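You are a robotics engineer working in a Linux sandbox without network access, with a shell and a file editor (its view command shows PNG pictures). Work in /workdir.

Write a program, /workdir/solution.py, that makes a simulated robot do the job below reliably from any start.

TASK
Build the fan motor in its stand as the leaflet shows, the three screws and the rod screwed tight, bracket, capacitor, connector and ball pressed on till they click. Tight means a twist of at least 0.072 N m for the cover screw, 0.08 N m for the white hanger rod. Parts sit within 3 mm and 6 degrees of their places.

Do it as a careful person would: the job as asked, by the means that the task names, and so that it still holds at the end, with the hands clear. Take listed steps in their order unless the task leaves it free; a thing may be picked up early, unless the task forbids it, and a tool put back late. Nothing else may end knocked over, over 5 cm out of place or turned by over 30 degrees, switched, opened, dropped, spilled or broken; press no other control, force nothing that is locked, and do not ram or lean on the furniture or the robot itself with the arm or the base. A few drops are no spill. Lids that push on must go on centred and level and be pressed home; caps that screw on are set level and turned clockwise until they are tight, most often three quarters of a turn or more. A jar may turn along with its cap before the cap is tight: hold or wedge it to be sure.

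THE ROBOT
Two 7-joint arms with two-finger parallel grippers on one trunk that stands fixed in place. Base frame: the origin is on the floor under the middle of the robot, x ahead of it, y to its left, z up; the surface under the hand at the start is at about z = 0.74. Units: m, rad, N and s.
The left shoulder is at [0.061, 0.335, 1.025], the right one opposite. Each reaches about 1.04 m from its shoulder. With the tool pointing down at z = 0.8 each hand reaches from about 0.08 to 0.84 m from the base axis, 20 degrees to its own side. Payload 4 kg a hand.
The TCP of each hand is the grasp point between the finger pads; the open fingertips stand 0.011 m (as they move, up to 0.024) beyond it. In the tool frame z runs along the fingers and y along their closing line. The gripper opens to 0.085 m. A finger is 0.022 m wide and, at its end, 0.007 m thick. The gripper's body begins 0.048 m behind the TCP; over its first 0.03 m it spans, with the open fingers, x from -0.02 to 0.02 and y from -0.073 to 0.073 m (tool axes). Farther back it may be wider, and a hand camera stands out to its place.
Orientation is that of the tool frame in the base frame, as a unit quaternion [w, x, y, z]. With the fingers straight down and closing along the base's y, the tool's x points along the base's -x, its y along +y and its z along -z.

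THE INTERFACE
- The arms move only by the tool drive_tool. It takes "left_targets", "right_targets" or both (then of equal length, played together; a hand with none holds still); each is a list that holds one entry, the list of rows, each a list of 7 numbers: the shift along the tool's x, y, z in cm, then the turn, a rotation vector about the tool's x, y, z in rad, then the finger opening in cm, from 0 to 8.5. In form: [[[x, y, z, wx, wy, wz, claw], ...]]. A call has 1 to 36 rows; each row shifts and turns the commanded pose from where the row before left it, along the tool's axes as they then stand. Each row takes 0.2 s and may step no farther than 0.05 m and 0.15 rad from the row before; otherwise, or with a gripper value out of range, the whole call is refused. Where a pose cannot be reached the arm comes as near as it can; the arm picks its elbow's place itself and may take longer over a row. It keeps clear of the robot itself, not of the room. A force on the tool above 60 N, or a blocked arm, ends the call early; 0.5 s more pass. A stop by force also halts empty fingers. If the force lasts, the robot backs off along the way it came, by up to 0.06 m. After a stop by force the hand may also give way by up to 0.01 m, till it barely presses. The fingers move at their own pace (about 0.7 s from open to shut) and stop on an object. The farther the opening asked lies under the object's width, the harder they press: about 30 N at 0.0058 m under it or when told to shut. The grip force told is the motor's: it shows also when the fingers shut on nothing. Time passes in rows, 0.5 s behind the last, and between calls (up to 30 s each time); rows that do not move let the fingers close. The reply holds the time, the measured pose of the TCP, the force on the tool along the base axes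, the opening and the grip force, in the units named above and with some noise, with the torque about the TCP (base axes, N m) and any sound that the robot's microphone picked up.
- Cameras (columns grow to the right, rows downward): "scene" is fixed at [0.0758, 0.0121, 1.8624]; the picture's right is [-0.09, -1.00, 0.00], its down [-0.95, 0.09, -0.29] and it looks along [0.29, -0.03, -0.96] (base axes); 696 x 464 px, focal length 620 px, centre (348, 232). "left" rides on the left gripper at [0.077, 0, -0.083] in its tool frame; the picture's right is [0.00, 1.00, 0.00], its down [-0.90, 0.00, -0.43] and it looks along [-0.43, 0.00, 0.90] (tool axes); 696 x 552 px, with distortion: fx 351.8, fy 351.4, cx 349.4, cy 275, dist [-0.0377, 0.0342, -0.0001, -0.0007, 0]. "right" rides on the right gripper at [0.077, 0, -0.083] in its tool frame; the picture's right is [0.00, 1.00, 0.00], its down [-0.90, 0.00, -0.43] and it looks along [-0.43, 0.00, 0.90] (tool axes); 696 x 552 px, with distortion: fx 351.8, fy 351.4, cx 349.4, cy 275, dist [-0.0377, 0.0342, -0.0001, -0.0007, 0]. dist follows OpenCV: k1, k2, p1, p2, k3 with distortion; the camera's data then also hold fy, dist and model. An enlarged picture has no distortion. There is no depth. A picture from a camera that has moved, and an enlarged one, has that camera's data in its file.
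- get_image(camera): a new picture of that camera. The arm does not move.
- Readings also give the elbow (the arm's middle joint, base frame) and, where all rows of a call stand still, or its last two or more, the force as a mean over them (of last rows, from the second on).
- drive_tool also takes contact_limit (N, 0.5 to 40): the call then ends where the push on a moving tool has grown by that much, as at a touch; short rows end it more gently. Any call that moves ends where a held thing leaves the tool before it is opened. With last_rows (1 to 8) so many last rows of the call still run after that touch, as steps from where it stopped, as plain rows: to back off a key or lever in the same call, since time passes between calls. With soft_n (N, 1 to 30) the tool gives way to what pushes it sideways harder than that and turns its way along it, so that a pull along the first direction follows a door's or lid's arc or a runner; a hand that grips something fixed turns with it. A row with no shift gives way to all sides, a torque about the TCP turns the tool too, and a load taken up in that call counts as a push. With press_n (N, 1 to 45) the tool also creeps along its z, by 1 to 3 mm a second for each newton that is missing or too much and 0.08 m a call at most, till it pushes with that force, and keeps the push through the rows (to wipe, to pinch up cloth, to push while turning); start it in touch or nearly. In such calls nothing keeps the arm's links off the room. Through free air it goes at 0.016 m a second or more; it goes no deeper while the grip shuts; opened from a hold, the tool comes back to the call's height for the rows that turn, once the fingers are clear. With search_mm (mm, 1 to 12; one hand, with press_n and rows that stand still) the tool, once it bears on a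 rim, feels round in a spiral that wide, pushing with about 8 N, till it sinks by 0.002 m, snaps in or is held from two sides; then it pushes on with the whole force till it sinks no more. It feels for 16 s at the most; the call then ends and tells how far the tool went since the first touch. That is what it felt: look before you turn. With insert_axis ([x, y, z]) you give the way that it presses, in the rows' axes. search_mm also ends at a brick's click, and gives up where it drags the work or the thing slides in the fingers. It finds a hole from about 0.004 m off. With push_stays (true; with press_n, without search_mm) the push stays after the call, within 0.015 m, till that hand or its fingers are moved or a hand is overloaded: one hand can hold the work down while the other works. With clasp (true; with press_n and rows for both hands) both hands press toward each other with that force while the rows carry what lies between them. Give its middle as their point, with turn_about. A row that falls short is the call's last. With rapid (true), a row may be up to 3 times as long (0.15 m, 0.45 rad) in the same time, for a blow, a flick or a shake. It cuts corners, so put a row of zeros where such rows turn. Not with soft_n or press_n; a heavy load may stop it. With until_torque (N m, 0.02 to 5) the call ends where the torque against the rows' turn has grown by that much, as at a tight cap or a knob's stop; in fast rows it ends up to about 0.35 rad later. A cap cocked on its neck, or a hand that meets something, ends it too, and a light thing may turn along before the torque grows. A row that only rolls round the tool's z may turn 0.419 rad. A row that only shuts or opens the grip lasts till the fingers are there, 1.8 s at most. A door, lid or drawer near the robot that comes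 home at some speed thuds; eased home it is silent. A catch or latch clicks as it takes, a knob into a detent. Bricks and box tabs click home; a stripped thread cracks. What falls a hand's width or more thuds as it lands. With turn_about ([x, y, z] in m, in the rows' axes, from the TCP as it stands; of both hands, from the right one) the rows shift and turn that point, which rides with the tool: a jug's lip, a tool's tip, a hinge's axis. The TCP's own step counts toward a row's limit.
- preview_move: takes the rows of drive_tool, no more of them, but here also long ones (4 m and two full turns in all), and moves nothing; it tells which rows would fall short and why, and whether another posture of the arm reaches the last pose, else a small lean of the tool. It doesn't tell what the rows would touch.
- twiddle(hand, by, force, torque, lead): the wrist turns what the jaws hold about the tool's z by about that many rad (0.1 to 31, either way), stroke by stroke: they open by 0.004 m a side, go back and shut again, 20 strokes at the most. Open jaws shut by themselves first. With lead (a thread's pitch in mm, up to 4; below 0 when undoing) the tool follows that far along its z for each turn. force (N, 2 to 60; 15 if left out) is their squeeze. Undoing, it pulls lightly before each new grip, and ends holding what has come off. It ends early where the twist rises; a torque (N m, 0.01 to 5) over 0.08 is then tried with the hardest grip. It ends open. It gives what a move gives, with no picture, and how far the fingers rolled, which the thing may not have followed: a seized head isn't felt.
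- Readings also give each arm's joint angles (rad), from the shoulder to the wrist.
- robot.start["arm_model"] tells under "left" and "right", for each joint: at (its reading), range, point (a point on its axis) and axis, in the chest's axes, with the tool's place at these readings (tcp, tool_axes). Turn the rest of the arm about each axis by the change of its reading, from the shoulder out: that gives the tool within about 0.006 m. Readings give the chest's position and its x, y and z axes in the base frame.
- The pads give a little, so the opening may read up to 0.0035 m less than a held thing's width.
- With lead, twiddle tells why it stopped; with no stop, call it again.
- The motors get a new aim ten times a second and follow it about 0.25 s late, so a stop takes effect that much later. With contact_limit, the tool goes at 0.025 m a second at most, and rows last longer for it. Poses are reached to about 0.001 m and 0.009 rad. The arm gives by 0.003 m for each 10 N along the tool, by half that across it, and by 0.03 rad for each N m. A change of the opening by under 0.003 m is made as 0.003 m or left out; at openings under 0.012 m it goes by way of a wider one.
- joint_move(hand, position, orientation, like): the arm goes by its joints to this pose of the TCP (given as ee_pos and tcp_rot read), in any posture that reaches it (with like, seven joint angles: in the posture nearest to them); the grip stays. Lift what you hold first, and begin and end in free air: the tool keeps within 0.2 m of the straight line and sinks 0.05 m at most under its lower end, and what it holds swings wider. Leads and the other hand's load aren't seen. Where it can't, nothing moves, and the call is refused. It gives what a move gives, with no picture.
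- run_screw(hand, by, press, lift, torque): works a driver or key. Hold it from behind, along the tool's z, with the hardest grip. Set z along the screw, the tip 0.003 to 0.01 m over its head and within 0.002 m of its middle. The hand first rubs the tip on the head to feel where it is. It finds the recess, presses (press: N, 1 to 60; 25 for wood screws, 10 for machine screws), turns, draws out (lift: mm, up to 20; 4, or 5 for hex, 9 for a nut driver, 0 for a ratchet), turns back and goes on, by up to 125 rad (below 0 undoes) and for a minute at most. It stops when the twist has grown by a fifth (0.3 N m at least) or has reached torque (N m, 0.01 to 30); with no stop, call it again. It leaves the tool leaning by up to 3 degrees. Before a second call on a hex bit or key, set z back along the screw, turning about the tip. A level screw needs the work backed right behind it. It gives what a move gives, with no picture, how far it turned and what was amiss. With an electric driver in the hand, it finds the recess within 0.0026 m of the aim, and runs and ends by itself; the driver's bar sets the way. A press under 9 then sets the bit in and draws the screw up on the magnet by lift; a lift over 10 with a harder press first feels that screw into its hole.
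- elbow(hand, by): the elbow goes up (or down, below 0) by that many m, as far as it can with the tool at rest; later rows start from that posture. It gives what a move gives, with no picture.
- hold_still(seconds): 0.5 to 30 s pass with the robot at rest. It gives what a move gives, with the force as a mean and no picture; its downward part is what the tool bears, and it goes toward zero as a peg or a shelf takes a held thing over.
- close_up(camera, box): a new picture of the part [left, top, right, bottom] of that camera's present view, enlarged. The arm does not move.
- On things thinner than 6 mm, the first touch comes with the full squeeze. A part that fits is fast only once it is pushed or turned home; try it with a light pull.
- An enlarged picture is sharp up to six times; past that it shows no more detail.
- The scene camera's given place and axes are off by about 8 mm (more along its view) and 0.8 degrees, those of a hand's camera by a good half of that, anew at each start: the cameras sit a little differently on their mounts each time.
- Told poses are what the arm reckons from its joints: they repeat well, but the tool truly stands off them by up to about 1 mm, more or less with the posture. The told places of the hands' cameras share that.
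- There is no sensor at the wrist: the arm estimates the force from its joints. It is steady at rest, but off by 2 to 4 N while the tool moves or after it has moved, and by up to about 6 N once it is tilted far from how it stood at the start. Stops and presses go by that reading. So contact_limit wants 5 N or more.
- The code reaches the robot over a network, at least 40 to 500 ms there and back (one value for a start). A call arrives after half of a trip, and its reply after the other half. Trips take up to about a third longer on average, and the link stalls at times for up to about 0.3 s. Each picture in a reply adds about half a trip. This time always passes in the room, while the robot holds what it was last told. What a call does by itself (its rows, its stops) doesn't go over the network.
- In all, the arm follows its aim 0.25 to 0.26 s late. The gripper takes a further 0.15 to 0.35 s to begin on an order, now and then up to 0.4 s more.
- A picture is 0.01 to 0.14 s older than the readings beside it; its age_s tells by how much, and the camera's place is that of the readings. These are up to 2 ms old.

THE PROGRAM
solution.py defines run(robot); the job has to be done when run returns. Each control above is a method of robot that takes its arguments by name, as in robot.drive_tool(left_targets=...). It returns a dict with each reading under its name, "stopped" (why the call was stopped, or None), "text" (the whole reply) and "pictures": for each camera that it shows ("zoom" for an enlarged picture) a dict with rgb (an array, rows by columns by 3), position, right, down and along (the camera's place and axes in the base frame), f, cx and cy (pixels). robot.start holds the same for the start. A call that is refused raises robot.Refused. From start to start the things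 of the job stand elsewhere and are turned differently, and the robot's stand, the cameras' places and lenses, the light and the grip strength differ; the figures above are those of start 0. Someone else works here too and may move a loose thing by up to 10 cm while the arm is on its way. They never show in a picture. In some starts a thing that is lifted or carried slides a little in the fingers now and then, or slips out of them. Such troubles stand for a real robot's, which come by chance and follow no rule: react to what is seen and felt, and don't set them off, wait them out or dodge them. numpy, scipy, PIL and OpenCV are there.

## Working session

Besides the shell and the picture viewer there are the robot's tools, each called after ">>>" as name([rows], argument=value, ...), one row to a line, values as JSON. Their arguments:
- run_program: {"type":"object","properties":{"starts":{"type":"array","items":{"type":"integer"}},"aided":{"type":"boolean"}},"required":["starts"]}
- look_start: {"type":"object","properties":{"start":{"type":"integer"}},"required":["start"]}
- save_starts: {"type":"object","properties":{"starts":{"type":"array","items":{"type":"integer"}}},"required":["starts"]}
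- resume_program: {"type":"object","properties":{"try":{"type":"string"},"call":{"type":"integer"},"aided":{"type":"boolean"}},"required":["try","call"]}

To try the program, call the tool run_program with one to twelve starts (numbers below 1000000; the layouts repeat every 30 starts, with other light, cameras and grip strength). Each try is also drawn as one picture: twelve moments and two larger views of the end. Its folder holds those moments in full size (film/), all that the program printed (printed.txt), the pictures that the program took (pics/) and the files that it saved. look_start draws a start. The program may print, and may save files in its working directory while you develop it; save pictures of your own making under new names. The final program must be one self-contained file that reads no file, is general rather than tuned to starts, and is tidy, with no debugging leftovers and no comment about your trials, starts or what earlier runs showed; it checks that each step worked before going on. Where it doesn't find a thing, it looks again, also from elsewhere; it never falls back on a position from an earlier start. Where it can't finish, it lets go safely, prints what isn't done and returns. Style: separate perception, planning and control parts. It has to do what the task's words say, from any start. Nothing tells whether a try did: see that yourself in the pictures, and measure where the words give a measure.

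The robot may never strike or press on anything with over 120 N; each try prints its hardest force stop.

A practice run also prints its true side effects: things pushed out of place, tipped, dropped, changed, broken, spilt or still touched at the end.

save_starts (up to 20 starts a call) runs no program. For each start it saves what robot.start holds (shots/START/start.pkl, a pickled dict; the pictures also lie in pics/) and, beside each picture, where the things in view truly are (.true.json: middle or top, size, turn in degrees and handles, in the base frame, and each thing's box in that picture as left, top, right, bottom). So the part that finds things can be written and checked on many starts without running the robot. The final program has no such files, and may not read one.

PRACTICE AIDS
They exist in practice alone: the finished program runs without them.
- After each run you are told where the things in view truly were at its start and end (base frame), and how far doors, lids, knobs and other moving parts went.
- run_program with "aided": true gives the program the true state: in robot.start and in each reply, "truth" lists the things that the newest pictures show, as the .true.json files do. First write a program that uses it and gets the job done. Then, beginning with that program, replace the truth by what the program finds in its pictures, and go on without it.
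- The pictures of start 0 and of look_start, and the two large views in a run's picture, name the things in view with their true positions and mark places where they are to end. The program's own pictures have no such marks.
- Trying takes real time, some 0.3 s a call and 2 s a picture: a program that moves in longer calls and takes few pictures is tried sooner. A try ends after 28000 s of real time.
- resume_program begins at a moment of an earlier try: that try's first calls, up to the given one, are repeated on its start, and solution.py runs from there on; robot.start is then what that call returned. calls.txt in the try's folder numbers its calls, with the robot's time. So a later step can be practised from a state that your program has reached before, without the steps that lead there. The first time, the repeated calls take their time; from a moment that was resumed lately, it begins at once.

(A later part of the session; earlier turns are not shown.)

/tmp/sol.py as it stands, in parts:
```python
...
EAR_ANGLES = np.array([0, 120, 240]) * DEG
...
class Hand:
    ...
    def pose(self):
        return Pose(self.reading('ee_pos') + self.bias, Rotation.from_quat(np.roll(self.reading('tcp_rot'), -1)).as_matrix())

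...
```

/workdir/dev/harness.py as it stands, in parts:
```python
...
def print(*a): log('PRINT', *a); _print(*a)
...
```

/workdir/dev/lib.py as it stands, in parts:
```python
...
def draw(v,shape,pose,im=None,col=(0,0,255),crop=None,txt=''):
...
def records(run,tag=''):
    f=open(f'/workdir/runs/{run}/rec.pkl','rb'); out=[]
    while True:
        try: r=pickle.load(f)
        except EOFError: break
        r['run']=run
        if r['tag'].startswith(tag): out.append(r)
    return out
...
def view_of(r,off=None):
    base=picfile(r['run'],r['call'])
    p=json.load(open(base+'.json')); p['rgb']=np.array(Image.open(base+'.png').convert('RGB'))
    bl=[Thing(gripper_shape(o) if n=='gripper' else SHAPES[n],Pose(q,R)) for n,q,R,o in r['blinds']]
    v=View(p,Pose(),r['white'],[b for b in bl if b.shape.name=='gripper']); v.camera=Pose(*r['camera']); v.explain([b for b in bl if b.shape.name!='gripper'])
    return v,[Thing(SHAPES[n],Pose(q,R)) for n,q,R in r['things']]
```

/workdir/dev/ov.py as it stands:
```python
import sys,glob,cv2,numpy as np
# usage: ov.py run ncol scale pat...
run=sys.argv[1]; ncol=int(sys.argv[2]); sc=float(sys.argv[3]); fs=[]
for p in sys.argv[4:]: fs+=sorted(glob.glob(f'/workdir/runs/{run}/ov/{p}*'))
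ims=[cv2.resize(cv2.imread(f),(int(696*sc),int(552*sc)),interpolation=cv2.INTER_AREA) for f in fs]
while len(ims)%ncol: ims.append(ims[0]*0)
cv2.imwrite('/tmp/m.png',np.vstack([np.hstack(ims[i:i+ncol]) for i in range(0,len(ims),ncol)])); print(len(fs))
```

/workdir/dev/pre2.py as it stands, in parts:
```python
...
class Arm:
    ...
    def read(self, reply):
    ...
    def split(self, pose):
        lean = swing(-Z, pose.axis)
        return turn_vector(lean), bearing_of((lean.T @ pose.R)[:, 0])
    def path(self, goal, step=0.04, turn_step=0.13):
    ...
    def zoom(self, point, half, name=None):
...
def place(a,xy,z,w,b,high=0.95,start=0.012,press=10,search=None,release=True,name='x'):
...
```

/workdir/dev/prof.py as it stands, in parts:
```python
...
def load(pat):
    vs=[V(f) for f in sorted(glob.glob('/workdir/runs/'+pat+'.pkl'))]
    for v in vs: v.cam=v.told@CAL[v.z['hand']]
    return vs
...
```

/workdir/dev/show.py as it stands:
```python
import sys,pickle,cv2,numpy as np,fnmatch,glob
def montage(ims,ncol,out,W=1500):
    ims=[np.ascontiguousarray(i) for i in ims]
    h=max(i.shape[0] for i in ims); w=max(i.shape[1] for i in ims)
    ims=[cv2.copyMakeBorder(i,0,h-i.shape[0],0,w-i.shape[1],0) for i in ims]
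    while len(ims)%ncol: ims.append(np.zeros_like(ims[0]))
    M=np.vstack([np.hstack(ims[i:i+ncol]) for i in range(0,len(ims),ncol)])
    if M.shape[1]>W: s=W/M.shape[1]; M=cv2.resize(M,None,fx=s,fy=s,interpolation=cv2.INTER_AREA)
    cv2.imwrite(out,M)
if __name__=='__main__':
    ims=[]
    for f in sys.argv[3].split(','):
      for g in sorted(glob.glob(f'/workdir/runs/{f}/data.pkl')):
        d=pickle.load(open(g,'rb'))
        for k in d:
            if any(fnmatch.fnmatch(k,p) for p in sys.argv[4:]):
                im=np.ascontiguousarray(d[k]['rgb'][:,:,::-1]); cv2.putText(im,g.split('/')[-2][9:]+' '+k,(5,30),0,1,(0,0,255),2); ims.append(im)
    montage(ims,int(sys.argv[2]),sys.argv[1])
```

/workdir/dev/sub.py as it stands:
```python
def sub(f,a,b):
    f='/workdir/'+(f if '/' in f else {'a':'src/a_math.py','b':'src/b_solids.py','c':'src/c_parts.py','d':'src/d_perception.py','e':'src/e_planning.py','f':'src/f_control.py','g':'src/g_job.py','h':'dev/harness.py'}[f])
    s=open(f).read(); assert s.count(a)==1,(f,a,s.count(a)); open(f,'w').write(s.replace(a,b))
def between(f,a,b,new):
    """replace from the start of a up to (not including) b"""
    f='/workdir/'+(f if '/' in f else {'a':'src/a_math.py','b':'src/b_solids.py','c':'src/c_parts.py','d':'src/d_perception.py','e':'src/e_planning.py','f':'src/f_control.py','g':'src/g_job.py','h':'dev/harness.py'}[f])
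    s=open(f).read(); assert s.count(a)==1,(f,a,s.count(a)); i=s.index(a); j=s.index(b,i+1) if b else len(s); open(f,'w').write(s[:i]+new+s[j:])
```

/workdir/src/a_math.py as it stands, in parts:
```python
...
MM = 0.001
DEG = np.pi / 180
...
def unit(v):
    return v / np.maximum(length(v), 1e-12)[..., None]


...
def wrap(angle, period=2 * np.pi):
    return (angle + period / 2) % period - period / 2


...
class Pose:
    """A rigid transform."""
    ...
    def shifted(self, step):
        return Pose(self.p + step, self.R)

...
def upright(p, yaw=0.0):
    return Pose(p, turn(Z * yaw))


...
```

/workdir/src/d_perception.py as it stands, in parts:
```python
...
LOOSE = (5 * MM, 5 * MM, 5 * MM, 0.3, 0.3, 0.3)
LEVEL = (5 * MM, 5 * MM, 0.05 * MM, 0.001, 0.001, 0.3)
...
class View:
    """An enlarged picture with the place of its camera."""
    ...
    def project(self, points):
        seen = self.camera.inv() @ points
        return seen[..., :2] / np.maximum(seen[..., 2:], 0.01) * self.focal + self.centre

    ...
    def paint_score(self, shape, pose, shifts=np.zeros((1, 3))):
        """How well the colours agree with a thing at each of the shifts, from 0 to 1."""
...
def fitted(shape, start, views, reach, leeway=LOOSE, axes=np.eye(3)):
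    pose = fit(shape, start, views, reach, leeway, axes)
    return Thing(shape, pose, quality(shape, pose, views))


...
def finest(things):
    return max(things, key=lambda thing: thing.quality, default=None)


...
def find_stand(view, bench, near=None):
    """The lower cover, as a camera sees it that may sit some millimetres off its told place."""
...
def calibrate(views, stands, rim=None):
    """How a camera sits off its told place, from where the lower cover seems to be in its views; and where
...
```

```bash
cd /workdir && W=200 dev/lg 026_start0 0 9999 "moved left\|moved right\|regard\|remeasured\|examined\|hover" | sed -n 35,175p
```

```text
 182 371 sank left left 0.00 at (337.7 297.6 773.4)
 184 375 picked opening 21.60 in hand (-0.2 0.0 25.4)
 191 391 sank left left 5.70 at (467.3 6.6 818.2)
 191 391 over seat -0.30
 200 403 inspect spacer miss (0.2 0.0 0) [0.84, 0.81] free (0.1 0.1 0.4) tilt 1.6 [0.84, 0.8] truth d(0.1 -0.8 0.1) t0 y-131.0
 200 403 ===== upper bearing cpu 38
 207 414 grasp work left in footing (0 0.0 25.4) lean 0 tilt 0 roll 4 open 49.00
 212 423 sank left left 0.00 at (337.5 232.5 773.4)
 214 427 picked opening 34.40 in hand (-0.2 0.0 25.6)
 221 441 sank left left 5.80 at (467.2 6.4 828.5)
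 221 441 over seat -0.20
 230 453 inspect upper bearing miss (0.3 -0.2 0) [0.84, 0.93] free (-0.5 -0.2 -0.7) tilt 2.0 [0.86, 0.88] truth d(-0.7 -0.8 0.6) t0 y-111.0
 230 453 ===== upper cover cpu 39
 236 463 grasp work left in footing (0 0 47.1) lean 0 tilt 0 roll -1 open 59.00
 241 473 sank left left 0.00 at (507.4 217.7 795.4)
 243 477 picked opening 45.60 in hand (0.1 0 47.2)
 250 493 sank left left 6.30 at (467.6 6.8 828.6)
 250 493 over seat 0.30
 258 505 inspect upper cover miss (0.8 -0.2 0.0) [0.91, 0.84] free (0.2 -0.4 1.3) tilt 0.2 [0.92, 0.8] truth d(-9.9 -0.7 0.4) t0 y-90.0
 258 505 ===== screw 1 cpu 40
 266 521 grasp work right in footing (0.0 0.0 35.5) lean 0 tilt 0 roll -13 open 22.80
 271 530 sank right left 0.00 at (336.0 -184.1 783.9)
 273 534 picked opening 8.80 in hand (0.2 0.0 36.0)
 280 546 sank right left 10.90 at (545.3 5.4 817.3)
 280 546 over seat 4.90
 287 559 sank right left 0.00 at (545.6 12.3 819.1)
 304 634 !! drive_tool ['stopped in row 14 (right hand): the held thing left the tool; the commanded pose is now the measured one']
 307 639 twist -0.162 open 0.00
 312 652 twist 023 open 8.80
 317 665 twist 0.012 open 8.80
 322 678 twist 0.181 open 8.80
 327 692 twist 0.053 open 5.10
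 332 705 twist 0.022 open 5.10
 334 714 !! drive_tool ['stopped in row 14 (right hand): the held thing left the tool; the commanded pose is now the measured one']
 337 718 twist 0.071 open 0.00
 342 731 twist 065 open 8.80
 347 744 twist 027 open 8.80
 352 757 twist 051 open 8.80
 357 770 twist 0.176 open 8.80
 362 783 twist 0.118 open 6.70
 372 799 inspect screw 1 miss (0.7 1.2 0) [0.78, 0.76] free (1.5 0.9 -0.5) tilt 6.5 [0.78, 0.67] truth d(-0.8 -1.8 0.4) t0 y39.0
 372 799 ===== screw 2 cpu 41
 379 809 grasp pass right in footing (-13.0 0.0 24.6) lean 0 tilt 0 roll 12 open 19.00
 384 819 sank right left 0.00 at (408.5 -115.2 771.7)
 386 823 picked opening 4.00 in hand (-3.9 0.0 22.9)
 397 845 spotted (-0.7 -1.8 -1.4) [ 0.9 1.4 -1.5] [0.82, 0.74]
 406 863 passed; in hand (0.2 0.0 35.1) opening 8.80
 413 876 sank left left 11.00 at (428.9 74.5 816.5)
 413 876 over seat 5.00
 419 888 !! elbow ['elbow']
 421 891 sank left left 0.00 at (422.3 71.7 818.6)
 441 969 twist 0.074 open 8.80
 446 982 twist -0.121 open 8.80
 448 990 !! drive_tool ['stopped in row 11 (left hand): the held thing left the tool; the commanded pose is now the measured one']
 451 995 twist 005 open 0.00
 456 1008 twist 0.017 open 8.80
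 461 1020 twist 0.038 open 8.80
 466 1033 twist 0.138 open 8.80
 471 1046 twist 077 open 8.80
 476 1058 twist 0.090 open 8.80
 481 1071 twist 0.037 open 8.80
 486 1084 twist -0.110 open 8.80
 491 1097 twist 036 open 8.80
 496 1110 twist 004 open 8.00
 498 1119 !! drive_tool ['stopped in row 14 (left hand): the held thing left the tool; the commanded pose is now the measured one']
 501 1124 twist 066 open 0.00
 506 1136 twist 088 open 8.80
 511 1149 twist 0.081 open 8.80
 516 1162 twist 007 open 8.80
 523 1178 !! elbow ['elbow']
 527 1182 inspect screw 2 miss (-1.1 0 0) [0.63, 0.6] free (1.2 -1.4 -0.8) tilt 6.6 [0.71, 0.58] truth d(-0.5 -0.3 0.4) t0 y-40.0
 527 1182 ===== screw 3 cpu 43
 536 1200 grasp shift right in footing (4.5 0 26.2) lean 10 tilt 10 roll 22 open 22.80
 541 1210 sank right left 0.00 at (319.5 -250.7 774.4)
 543 1214 picked opening 9.10 in hand (18.2 0.0 21.8)
 548 1224 sank right left 5.60 at (472.8 -328.6 774.1)
 557 1236 grasp shift right in footing (15.0 0.0 24.7) lean 0 tilt 0 roll 9 open 22.80
 563 1247 sank right left 0.00 at (463.3 -332.3 771.7)
 565 1251 picked opening 8.80 in hand (24.5 0.0 23.0)
 568 1257 sank right left 5.10 at (462.7 -329.0 771.9)
 577 1269 grasp pass right in footing (-13.0 0.0 24.6) lean 0 tilt 0 roll 0 open 19.00
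 582 1279 sank right left 0.00 at (490.3 -329.5 771.6)
 584 1283 picked opening 4.00 in hand (-3.5 0.0 22.9)
 595 1304 spotted (-0.5 -0.8 -0.5) [ 2.9 1.5 -1.5] [0.87, 0.67]
 604 1322 passed; in hand (0.1 0.0 35.7) opening 8.80
 611 1335 sank left left 10.10 at (427.4 -60.9 816.2)
 611 1335 over seat 4.10
 617 1345 sank left left 0.00 at (432.3 -63.9 819.3)
 637 1425 twist 0.076 open 8.80
 642 1438 twist 0.070 open 8.80
 647 1451 twist 0.039 open 8.80
 652 1464 twist 0.023 open 8.80
 654 1471 !! drive_tool ['stopped in row 9 (left hand): the held thing left the tool; the commanded pose is now the measured one']
 657 1476 twist 022 open 0.00
 662 1487 twist 0.083 open 8.30
 667 1500 twist 007 open 8.30
 672 1512 twist 062 open 8.80
 677 1525 twist -0.184 open 8.80
 682 1538 twist 0.074 open 8.80
 687 1551 twist 006 open 8.80
 692 1564 twist 026 open 8.30
 697 1577 twist 078 open 8.30
 702 1590 twist 0.034 open 8.30
 707 1603 twist 0.021 open 8.30
 712 1616 twist 0.038 open 8.30
 722 1631 inspect screw 3 miss (0.6 -0.7 0) [0.77, 0.78] free (2.1 0.7 -0.4) tilt 8.2 [0.77, 0.72] truth d(-0.6 -0.2 0.4) t0 y-35.0
 722 1631 ===== collar cpu 47
 731 1648 grasp work right in footing (0.0 0 28.9) lean 0 tilt 0 roll 2 open 35.50
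 736 1658 sank right left 0.00 at (337.6 -337.5 777.4)
 738 1662 picked opening 21.10 in hand (-0.3 0 29.2)
 745 1677 sank right left 9.80 at (467.3 6.8 847.1)
 745 1677 over seat 3.80
 754 1689 inspect collar miss (-0.3 0.1 0) [0.51, 0.43] free (0.3 0.4 2.4) tilt 3.9 [0.67, 0.81] truth d(-1.3 -1.3 -3.9) t2 y156.0
 754 1689 ===== bracket cpu 49
 761 1698 grasp work right in footing (0.0 0.0 30.9) lean 0 tilt 0 roll 69 open 35.60
 766 1710 sank right left 0.00 at (462.1 -168.5 778.6)
 768 1713 picked opening 20.80 in hand (-0.2 0.0 30.7)
 775 1727 sank right left 9.80 at (467.1 6.7 866.6)
 775 1727 over seat 3.80
 788 1744 pressed False (467.2 6.5 862.2)
 797 1758 inspect bracket miss (-0.7 -0.2 0) [0.79, 0.53] free (1.0 0.4 1.7) tilt 2.8 [0.83, 0.58] truth d(-1.7 -1.7 -3.9) t2 y-92.0
 797 1758 ===== capacitor cpu 50
 803 1767 grasp work right in footing (0.0 0.0 33.0) lean 0 tilt 0 roll 79 open 48.00
 808 1779 sank right left 0.00 at (461.3 -248.7 780.7)
 810 1782 picked opening 33.90 in hand (0.0 0.0 33.0)
 817 1795 sank right left 9.40 at (468.2 32.1 871.5)
 817 1795 over seat 3.40
 830 1812 pressed False (468.4 32.1 870.1)
 839 1825 inspect capacitor miss (0.2 -0.7 0.0) [0.86, 0.54] free (0.4 1.2 2.9) tilt 1.8 [0.91, 0.7] truth d(-0.9 -1.5 -2.9) t0 y-92.0
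 839 1825 ===== connector cpu 51
 845 1836 grasp work right in footing (0 0.0 32.0) lean 0 tilt 0 roll 148 open 42.00
 850 1849 !! elbow ['elbow']
 852 1853 sank right left 0.00 at (512.4 -266.7 779.6)
 854 1856 picked opening 28.00 in hand (0.1 0.0 32.0)
 862 1871 sank right left 8.60 at (467.3 -21.5 869.7)
 862 1871 over seat 2.60
 870 1882 !! drive_tool ['heard: snap']
 871 1883 pressed True (467.2 -21.0 868.4)
 880 1897 inspect connector miss (0.0 -0.5 0.0) [0.43, 0.78] free (1.3 1.0 2.2) tilt 1.2 [0.86, 0.76] truth d(-1.1 -1.8 -1.9) t0 y-91.0
 880 1897 ===== rod cpu 52
 886 1907 grasp work right in footing (0.0 0 95.9) lean 0 tilt 0 roll -5 open 35.80
```

```bash
cd /workdir && cat dev/stand.py; ls runs/026_start0 | head -30; python3 - <<'E'
exec(open('dev/lib.py').read())
r=records('026_start0','mate screw')[0]
print([o for o in r['truth'] if 'screw' in o['name']][:2])
E
tail -5 runs/026_start6/log.txt; nproc; sed -n 300,312p runs/026_start0/calls.txt | cut -c1-200
```

```text
exec(open('/workdir/dev/lib.py').read())
def pic(base):
    p=json.load(open(base+'.json')); p['rgb']=np.array(Image.open(base+'.png').convert('RGB')); return p
ORG={0:(.45,0),2:(.55,.1),3:(.55,0),5:(.5,.05),6:(.45,-.05)}
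ims=[]
for run,n in (('026_start3',9),('026_start5',6),('026_start6',7)):
    s=int(run.split('start')[1]); m=np.array([*ORG[s],0])+[.0178,.0072,.781]
    for k,f in enumerate(sorted(glob.glob(f'/workdir/runs/{run}/pics/*zoom.png'))[:n]):
        v=View(pic(f[:-4])); t=time.time(); st=find_stand(v,0.74,(m,0.025) if k else None)
        print(run,k,None if st is None else ((st.p-m)*1e3,round(st.yaw/DEG,1),round(st.tilt/DEG,1),round(quality(LOWER_COVER,st,[v]),2)),round(time.time()-t,1))
        if st: ims.append(draw(v,LOWER_COVER,st,txt=f'{s} {k}'))
montage(ims[:12],4,'/tmp/m.png',1500)
calls.txt
film
film.png
log.txt
ov
pics
printed.txt
rec.pkl
solution.py
state_0063.pkl
state_0092.pkl
state_0121.pkl
state_0171.pkl
state_0200.pkl
state_0230.pkl
state_0258.pkl
state_0372.pkl
state_0527.pkl
state_0722.pkl
state_0754.pkl
state_0797.pkl
state_0839.pkl
state_0880.pkl
state_0933.pkl
state_0962.pkl
[{'name': 'cover screw', 'centre': [0.4, -0.124, 0.751], 'size': [0.009, 0.009, 0.02], 'yaw': 101.0, 'tilt': 81, 'foot_top_z': [0.744, 0.758]}, {'name': 'cover screw', 'centre': [0.547, 0.008, 0.786], 'size': [0.009, 0.009, 0.02], 'yaw': 39.0, 'tilt': 0, 'foot_top_z': [0.776, 0.796]}]
  File "solution.py", line 1848, in work
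    raise Failure(f'the {step.name} is not in')
<run_path>.Failure: the screw 2 is not in

 682  1326 end cpu 50
2
300 615.9 s drive_tool
301 620.5 s drive_tool
302 624.8 s drive_tool
303 629.4 s drive_tool
304 634.2 s drive_tool
305 635.6 s hold_still
306 637.3 s drive_tool
307 638.8 s hold_still
308 642.6 s drive_tool
309 647.1 s drive_tool
310 648.5 s hold_still
311 650.2 s drive_tool
312 651.7 s hold_still
```

```bash
cd /workdir && python3 - <<'E'
exec(open('dev/lib.py').read())
ims=[]
for run in ('026_start0','026_start6'):
  for r in records(run,'mate screw'):
    v,t=view_of(r); ims.append(draw(v,t[0].shape,t[0].pose.shifted(Z*1),crop=1.0,txt=run[-6:]+' '+str(r['at'])) if 0 else None)
    c=v.project(t[0].pose@(Z*0.02)); s=4
    ims[-1]=cv2.warpAffine(v.rgb[:,:,::-1].astype(np.uint8),np.array([[s,0,200-s*c[0]],[0,s,200-s*c[1]]]),(400,400),flags=cv2.INTER_CUBIC)
cv2.imwrite('/tmp/m.png',np.vstack([np.hstack(ims[i:i+4]) for i in (0,4)]))
E
```

```text
(no output)
```

View /tmp/m.png

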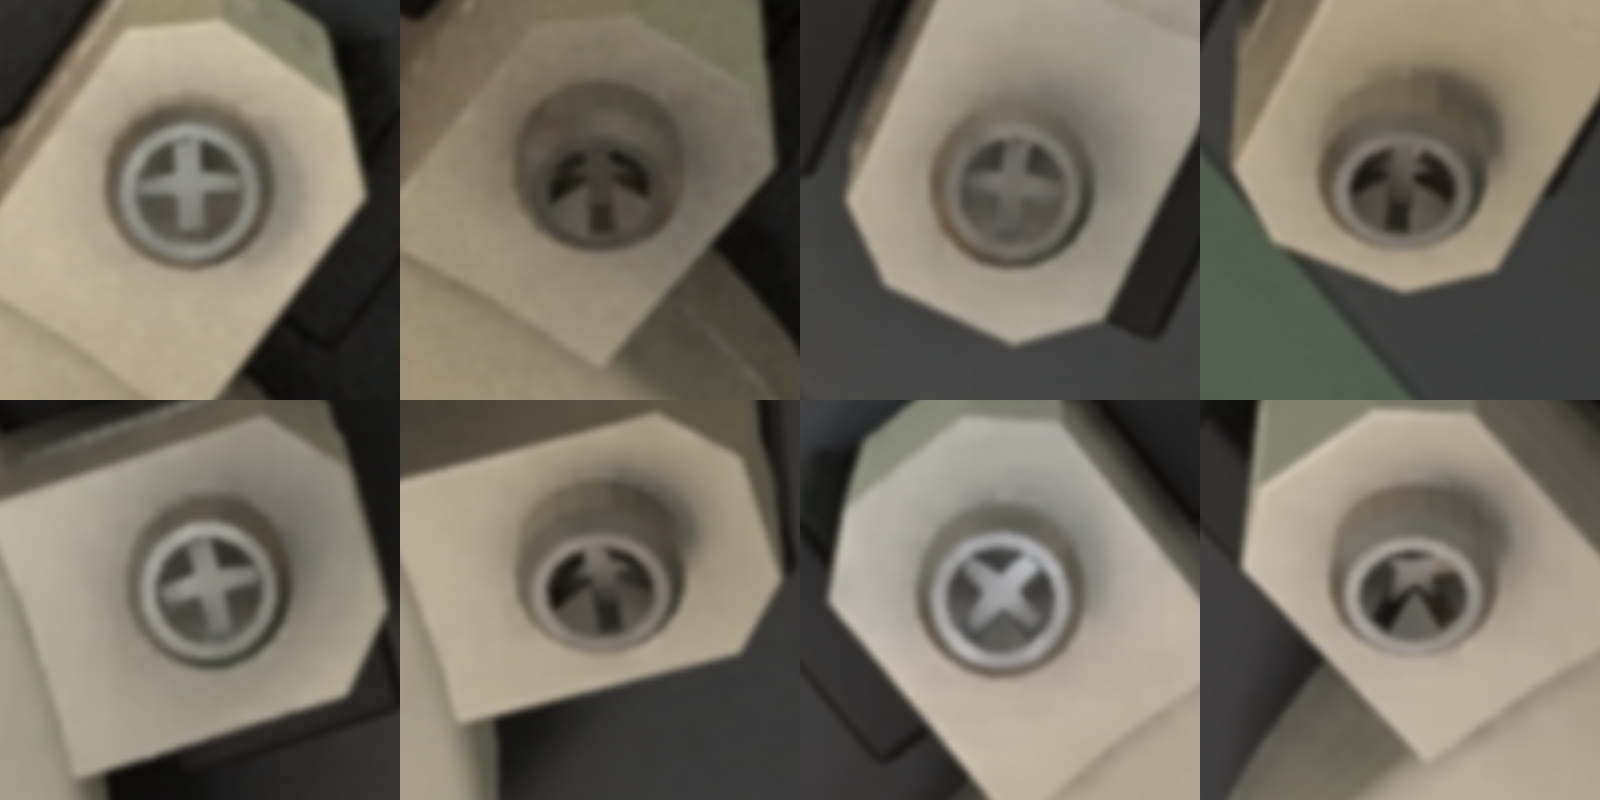

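```bash
cd /workdir && sed 's/  */ /g' runs/026_start0/log.txt | awk '$1>=880' | grep -v "moved left\|moved right" | cut -c1-230; echo; sed 's/  */ /g' runs/026_start6/log.txt | awk '($1>=296 && $1<=316) || ($1>=186 && $1<=228)' | grep -v "moved left\|moved right" | cut -c1-200
```

```text
 880 1897 inspect connector miss (0.0 -0.5 0.0) [0.43, 0.78] free (1.3 1.0 2.2) tilt 1.2 [0.86, 0.76] truth d(-1.1 -1.8 -1.9) t0 y-91.0
 880 1897 ===== rod cpu 52
 886 1907 examined right rod q 0.59 (576.9 -284.6 807.1) tilt 0.0 yaw -0.0 moved (-1.3 -0.9 -0.0) truth d(-1.1 -1.6 0.1) t0 y-90.0
 886 1907 grasp work right in footing (0.0 -0.0 95.9) lean 0 tilt 0 roll -5 open 35.80
 890 1912 hover (-0.2 0.5 0.0) edge 0.71
 891 1917 sank right left 0.00 at (576.9 -284.3 843.9) F [ 0.7 -0.5 -0.8]
 893 1921 picked opening 22.10 in hand (-0.0 -0.0 96.9) F [ 0.2 -0.3 0. ]
 897 1928 regard rod shift (-0.6 0.0 -0.0) turn 0.4 edge 0.38 free (1.3 -2.5) -0.5 0.40 truth d(-0.8 -1.2 0.2) t1 y-51.0
 897 1928 remeasured stator (0.1 -0.1 0.0) tilt 0.2 yaw -0.6 edges [0.0]
 900 1934 sank right left 14.20 at (468.5 6.1 952.2) F [-0.6 0.4 -0.9]
 900 1934 over seat 8.20
 911 1964 !! elbow ['elbow']
 913 1970 sank left left 0.00 at (467.5 4.6 955.4) F [ 0. -1.4 -0.5]
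 920 2057 !! twiddle ['the twist at the wrist rose to the torque asked for', 'fingers rolled: 4.52', 'strokes: 4', 'stopped: the twist at the wrist rose to the torque asked for']
 933 2082 inspect rod miss (0.6 -0.2 -0.0) [0.53, 0.67] free (-0.2 -0.3 -0.5) tilt 0.1 [0.56, 0.68] truth d(-0.1 -0.9 0.1) t0 y100.0
 933 2082 ===== bell cpu 53
 939 2092 examined right bell q 0.56 (562.3 -179.7 783.1) tilt 0.0 yaw -0.1 moved (1.9 -0.4 8.0) truth d(-0.7 -1.7 0.1) t0 y-90.0
 939 2092 grasp work right in footing (0.0 0.0 81.2) lean 0 tilt 0 roll -2 open 46.00
 943 2098 hover (-0.3 0.7 -0.0) edge 0.73
 944 2102 sank right left 0.00 at (562.1 -180.0 829.2) F [-0.2 0.2 -1.6]
 946 2106 picked opening 30.70 in hand (0.2 -0.0 81.2) F [ 0.8 0.3 -1.5]
 950 2113 regard bell shift (-1.3 0.0 1.0) turn -1.1 edge 0.63 free (-0.0 0.0) 0.0 0.63 truth d(-1.3 -1.0 -0.5) t0 y-71.0
 950 2113 remeasured rod (0.0 0.0 0.0) tilt 0.0 yaw -0.6 edges [0.0]
 953 2126 sank right left 16.30 at (467.1 5.3 916.6) F [0.1 0.6 0.4]
 953 2126 over seat 10.30
 962 2138 inspect bell miss (-0.0 -0.1 -0.0) [0.31, 0.57] free (-0.9 -0.9 -1.4) tilt 0.4 [0.4, 0.57] truth d(-0.1 -1.1 -0.9) t0 y-71.0
 962 2138 ===== ball cpu 54
 969 2150 examined right ball q 0.71 (594.5 -419.8 759.1) tilt 0.0 yaw -0.0 moved (-0.4 -0.1 0.0) truth d(-1.5 -0.8 0.1) t0 y-119.0
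 969 2150 grasp work right in footing (0.0 0.0 29.3) lean 0 tilt 0 roll -5 open 60.80
 973 2156 hover (-0.1 -0.4 -0.0) edge 0.86
 974 2159 sank right left 0.00 at (594.8 -419.9 777.2) F [ 0.2 0.5 -0.5]
 976 2163 picked opening 45.10 in hand (-0.3 0.0 29.4) F [ 0.6 0.2 -2.4]
 980 2171 regard ball shift (-0.5 0.0 -0.0) turn -0.0 edge 0.33 free (2.7 -3.1) 2.1 0.40 truth d(-0.7 -0.2 0.0) t1 y-60.0
 980 2171 remeasured rod (-0.9 -0.3 0.0) tilt 0.0 yaw -0.6 edges [0.52]
 983 2178 sank right left 7.60 at (467.6 5.4 978.1) F [-0.1 1.7 0.2]
 983 2178 over seat 1.60
 990 2187 !! drive_tool ['heard: snap']
 991 2188 pressed True (467.6 5.5 976.8)
 999 2198 inspect ball miss (0.4 0.0 0.0) [0.53, 0.75] free (0.6 0.1 0.8) tilt 2.6 [0.84, 0.59] truth d(-0.6 -1.2 0.1) t0 y-60.0
1001 2203 end cpu 56

 186 351 examined left bearing q 0.74 (338.5 183.2 754.0) tilt 0.0 yaw 0.0 moved (0.6 0.7 0.0) truth d(0.5 0.2 1.0) t0 y-90.0
 186 351 grasp work left in footing (0.0 0.0 25.4) lean 0 tilt 0 roll -2 open 49.00
 190 356 hover (-0.2 -0.6 0.0) edge 0.96
 191 359 sank left left 0.00 at (338.4 183.2 773.8) F [-0.8 -0.2 1.6]
 193 363 picked opening 35.00 in hand (0.2 0.0 25.4) F [ 0.7 0.1 -1.3]
 195 367 !! drive_tool ['heard: thud', 'stopped in row 6 (left hand): the held thing left the tool; the commanded pose is now the measured one']
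 195 367 PRINT upper bearing: the left hand was stopped: stopped in row 6 (left hand): the held thing left the tool; the commanded pose is now the measured one
 198 370 recognised 1 of 1 bearing 0.92 400,67;
 205 379 examined left bearing q 0.75 (399.3 68.7 751.6) tilt 14.5 yaw -1.6 moved (-1.1 1.2 -2.4) truth d(-0.7 -1.3 0.6) t20 y-96.0
 205 379 grasp work left in footing (-3.2 0.8 29.6) lean 10 tilt 6 roll 17 open 49.00
 209 386 hover (0.4 1.2 -0.0) edge 0.62
 210 389 sank left left 0.00 at (402.1 69.5 775.3) F [ 0.6 -0.4 1.7]
 211 392 !! drive_tool ['stopped in row 2 (left hand): the held thing left the tool; the commanded pose is now the measured one']
 213 395 PRINT upper bearing: the fingers missed the bearing
 220 404 examined left bearing q 0.77 (405.6 86.9 754.0) tilt 0.0 yaw -0.0 moved (6.3 18.2 2.4) truth d(0.6 0.9 1.0) t0 y-93.0
 220 404 grasp work left in footing (-0.0 0.0 25.4) lean 0 tilt 0 roll -10 open 49.00
 224 409 hover (0.0 -0.4 0.0) edge 0.98
 225 412 sank left left 0.00 at (405.6 86.8 774.1) F [1. 0.6 2. ]
 227 416 !! drive_tool ['stopped in row 5 (left hand): the held thing left the tool; the commanded pose is now the measured one']
 227 416 PRINT upper bearing: the left hand was stopped: stopped in row 5 (left hand): the held thing left the tool; the commanded pose is now the measured one
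 298 529 examined right screw q 0.60 (338.6 -197.8 758.5) tilt 0.0 yaw 0.0 moved (0.7 -0.4 0.0) truth d(0.6 0.2 0.5) t0 y-90.0
 298 529 grasp work right in footing (-0.0 -0.0 35.5) lean 0 tilt 0 roll -10 open 22.80
 302 534 hover (-0.1 -0.1 -0.0) edge 0.55
 303 538 sank right left 0.00 at (339.3 -198.0 784.1) F [-1.9 -0.9 -0.5]
 305 541 picked opening 8.70 in hand (-0.6 0.0 35.7) F [ 1. 0.4 -1.3]
 309 546 regard screw shift (-4.7 -0.0 6.7) turn 3.5 edge 0.60 free (-0.9 1.3) 0.8 0.62 truth d(-3.1 -3.5 -6.2) t0 y-70.0
 309 546 remeasured upper cover (-0.3 0.7 0.0) tilt 0.0 yaw -1.1 edges [0.26]
 312 552 sank right left 15.40 at (552.2 -39.0 828.2) F [-1.3 -0.4 -0.5]
 312 552 over seat 9.30
```

```bash
cd /workdir && python3 dev/ov.py 026_start6 3 0.7 0309 0198 0205 0220 0627 0634; grep -h "over seat" runs/02[3-6]*/log.txt | awk '{printf "%s:%s ", $1,$NF}'
```

```text
10
86:0.70 123:4.70 159:-0.70 85:1.00 116:5.20 146:-0.70 176:-0.30 207:-0.30 256:-0.20 290:15.50 295:15.00 301:6.60 379:11.70 384:2.60 504:10.70 197:11.50 201:11.30 205:11.40 209:11.30 215:5.90 220:5.90 225:5.20 231:5.60 237:4.90 243:2.30 274:5.50 308:18.30 313:18.70 319:10.30 324:20.60 329:19.50 334:19.60 339:19.60 344:20.20 349:19.80 354:19.90 359:19.80 364:19.90 395:19.70 401:13.30 407:18.70 412:12.40 417:23.10 421:23.10 426:21.60 431:21.80 436:21.80 441:21.90 446:21.80 451:23.00 482:20.30 487:20.40 492:20.50 497:20.60 502:20.60 507:20.50 512:20.50 517:20.30 523:23.10 528:23.10 532:23.20 537:22.90 568:20.30 574:23.20 579:23.20 584:13.80 589:13.90 594:13.80 599:21.10 604:11.70 609:11.50 614:13.30 619:21.80 625:22.70 656:20.30 661:20.40 666:20.10 671:10.70 678:10.80 685:10.60 691:14.00 696:14.00 701:13.80 706:14.00 710:23.70 714:23.60 83:4.60 112:5.70 162:-0.60 191:-0.30 221:-0.20 250:0.30 280:4.90 413:5.00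 611:4.10 745:3.80 775:3.80 817:3.40 862:2.60 900:8.20 953:10.30 983:1.60 83:4.40 112:5.60 141:-1.80 170:-0.40 251:-0.30 281:-0.40 312:9.30 501:5.60 
```

View /tmp/m.png

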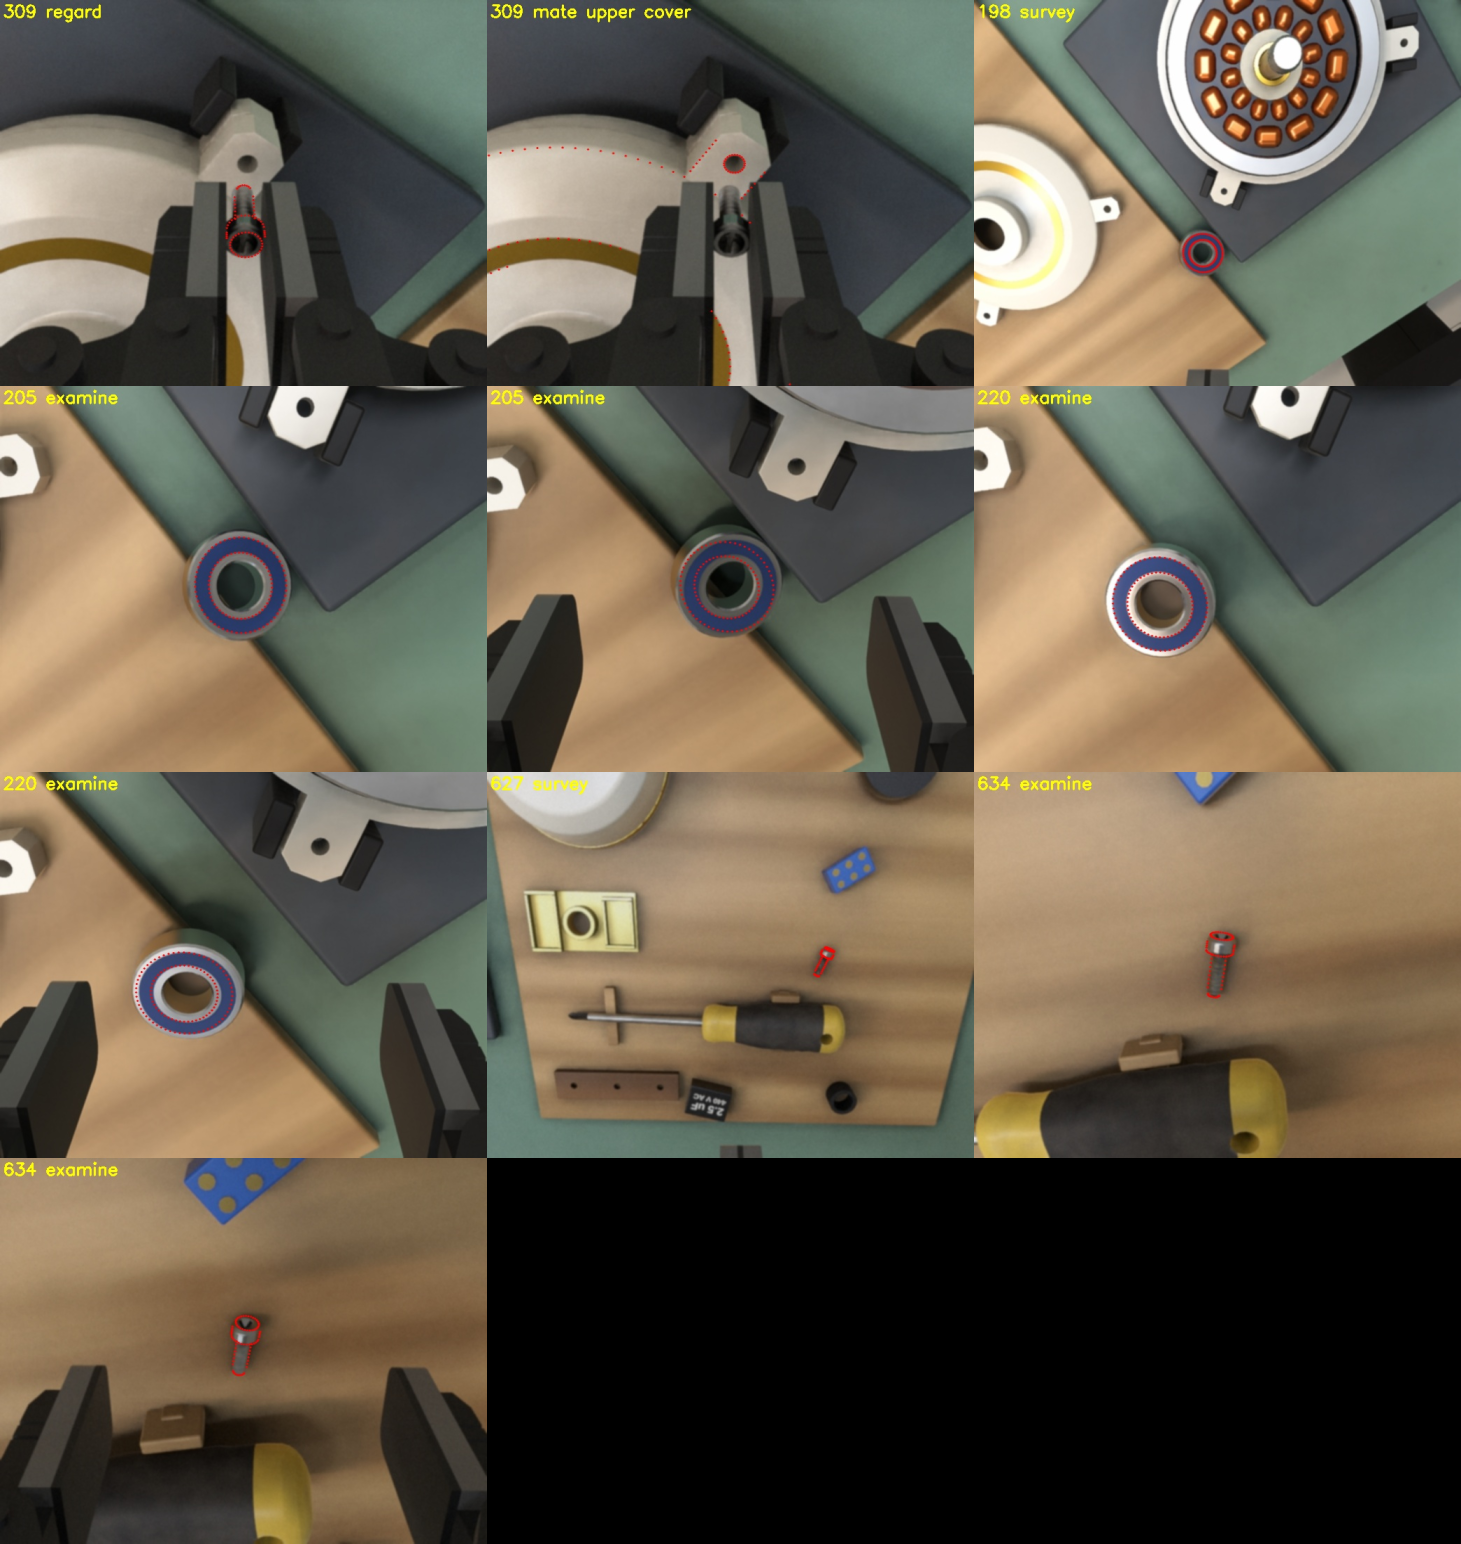

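```bash
cd /workdir && python3 - <<'E'
import sys; sys.path.insert(0,'dev')
from sub import *
between('d','def find_stand(','def calibrate(','''def find_stand(view, bench, near=None):
    """The lower cover, as a camera sees it that may sit some millimetres off its told place."""
    starts = [pose.shifted(unit(view.camera.p - pose.p) * depth * MM)
              for pose in sightings(view, LOWER_COVER, bench, 2, near) for depth in range(-20, 21, 5)]
    stand = finest(fitted(LOWER_COVER, start, [view], 3 * MM, LOOSE[:3] + LEVEL[3:]) for start in starts)
    stand = stand and fitted(LOWER_COVER, stand.pose, [view], 1.2 * MM)
    if stand is None or stand.quality < 0.55 or stand.pose.tilt > 3.5 * DEG:
        return None
    return stand.pose @ upright((0, 0, 0), wrap(stand.pose.yaw, EAR_ANGLES[1]) - stand.pose.yaw)


''')
E
sed -i "s/(('026_start3',9),('026_start5',6),('026_start6',7))/(('026_start3',9),('026_start5',6),('026_start6',7),('026_start0',7),('025_start2',7))/; s/^montage.*//" dev/stand.py; python3 dev/stand.py
```

```text
026_start3 0 (array([-1.  , -5.25, -8.76]), np.float64(-0.3), np.float64(0.6), np.float64(0.85)) 0.9
026_start3 1 (array([-4.36, -1.26, -9.76]), np.float64(-0.2), np.float64(0.5), np.float64(0.92)) 0.3
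026_start3 2 (array([-0.92,  3.6 , -9.7 ]), np.float64(-0.2), np.float64(0.3), np.float64(0.92)) 0.3
026_start3 3 (array([-0.88, -5.62, -9.62]), np.float64(-0.2), np.float64(0.4), np.float64(0.88)) 0.3
026_start3 4 (array([-3.35,  1.65, -9.69]), np.float64(-0.2), np.float64(0.4), np.float64(0.92)) 0.3
026_start3 5 (array([-3.3 , -4.13, -9.67]), np.float64(-0.2), np.float64(0.4), np.float64(0.92)) 0.3
026_start3 6 None 0.2
026_start3 7 None 0.2
026_start3 8 None 0.2
026_start5 0 (array([ -2.39,   1.3 , -11.63]), np.float64(0.2), np.float64(0.2), np.float64(0.86)) 0.9
026_start5 1 (array([ -4.68,   4.  , -10.68]), np.float64(0.1), np.float64(0.2), np.float64(0.92)) 0.2
026_start5 2 None 0.3
026_start5 3 None 0.2
026_start5 4 (array([ -0.94,   6.43, -10.87]), np.float64(0.1), np.float64(0.3), np.float64(0.92)) 0.2
026_start5 5 (array([ -6.34,  -0.26, -10.88]), np.float64(0.1), np.float64(0.1), np.float64(0.92)) 0.2
026_start6 0 (array([-0.22,  5.23, -5.52]), np.float64(-0.3), np.float64(0.5), np.float64(0.84)) 0.9
026_start6 1 (array([ 2.14,  4.16, -5.92]), np.float64(-0.3), np.float64(0.1), np.float64(0.9)) 0.2
026_start6 2 (array([ 4.56,  0.14, -6.21]), np.float64(-0.4), np.float64(0.1), np.float64(0.9)) 0.3
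026_start6 3 (array([-2.32,  2.61, -6.2 ]), np.float64(-0.4), np.float64(0.1), np.float64(0.9)) 0.3
026_start6 4 (array([ 0.95, -6.88, -2.3 ]), np.float64(-0.3), np.float64(0.7), np.float64(0.91)) 0.3
026_start6 5 (array([-5.18, -2.51, -2.52]), np.float64(-0.2), np.float64(0.7), np.float64(0.92)) 0.2
026_start6 6 (array([ 6.93, -1.48, -2.62]), np.float64(-0.2), np.float64(0.7), np.float64(0.88)) 0.3
026_start0 0 (array([ 2.94, -3.81,  7.46]), np.float64(0.5), np.float64(0.5), np.float64(0.86)) 0.9
026_start0 1 (array([ 1.43, -4.96,  5.01]), np.float64(0.5), np.float64(0.3), np.float64(0.9)) 0.2
026_start0 2 (array([-3.04, -4.62,  5.14]), np.float64(0.6), np.float64(0.3), np.float64(0.9)) 0.2
026_start0 3 (array([3.81, 0.11, 5.48]), np.float64(0.6), np.float64(0.2), np.float64(0.87)) 0.3
026_start0 4 (array([ 0.35, -4.49,  2.04]), np.float64(-0.4), np.float64(0.4), np.float64(0.92)) 0.3
026_start0 5 (array([-1.55, -2.95,  2.03]), np.float64(-0.4), np.float64(0.3), np.float64(0.9)) 0.3
026_start0 6 (array([ 3.43, -2.4 ,  2.12]), np.float64(-0.4), np.float64(0.4), np.float64(0.89)) 0.3
025_start2 0 (array([-3.45, -2.72,  0.32]), np.float64(-0.1), np.float64(0.5), np.float64(0.86)) 0.9
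025_start2 1 (array([-2.43, -0.57,  0.16]), np.float64(-0.0), np.float64(0.5), np.float64(0.92)) 0.3
025_start2 2 (array([-0.39,  0.98, -0.17]), np.float64(-0.0), np.float64(0.3), np.float64(0.92)) 0.3
025_start2 3 (array([-1.87, -2.29,  0.02]), np.float64(-0.0), np.float64(0.4), np.float64(0.86)) 0.3
025_start2 4 (array([0.14, 3.29, 3.23]), np.float64(-0.3), np.float64(0.5), np.float64(0.88)) 0.3
025_start2 5 (array([2.74, 0.12, 3.33]), np.float64(-0.3), np.float64(0.3), np.float64(0.88)) 0.3
025_start2 6 (array([-3.22,  1.8 ,  3.24]), np.float64(-0.3), np.float64(0.6), np.float64(0.87)) 0.3
```

```bash
cd /workdir && python3 - <<'E'
exec(open('dev/lib.py').read())
def pic(base):
    p=json.load(open(base+'.json')); p['rgb']=np.array(Image.open(base+'.png').convert('RGB')); return p
ORG={0:(.45,0),2:(.55,.1),3:(.55,0),5:(.5,.05),6:(.45,-.05)}
ims=[]
for run,ks in (('026_start3',(6,7,8)),('026_start5',(1,2,3))):
    s=int(run.split('start')[1]); m=np.array([*ORG[s],0])+[.0178,.0072,.781]
    fs=sorted(glob.glob(f'/workdir/runs/{run}/pics/*zoom.png'))
    for k in ks:
        v=View(pic(fs[k][:-4])); ss=sightings(v,LOWER_COVER,0.74,2,(m,0.025))
        print(run,k,[((p.p-m)*1e3,round(p.yaw/DEG),round(v.paint_score(LOWER_COVER,p)[0],2)) for p in ss], v.paint_score(LOWER_COVER,Pose(m)))
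        im=draw(v,LOWER_COVER,ss[0] if ss else Pose(m),txt=f'{s} {k}'); ims.append(im)
montage(ims,3,'/tmp/m.png',1500)
E
```

```text
026_start3 6 [(array([ 3.87, -4.28,  0.  ]), -2, np.float32(0.87))] [0.85]
026_start3 7 [(array([1.15, 1.15, 0.  ]), -2, np.float32(0.86))] [0.91]
026_start3 8 [(array([-1.  , -1.56,  0.  ]), -2, np.float32(0.76))] [0.69]
026_start5 1 [(array([-4.28,  3.87,  0.  ]), 0, np.float32(0.62))] [0.57]
026_start5 2 [(array([4.44, 7.15, 0.  ]), 0, np.float32(0.53))] [0.5]
026_start5 3 [(array([-7.56, -4.28,  0.  ]), 2, np.float32(0.58))] [0.48]
```

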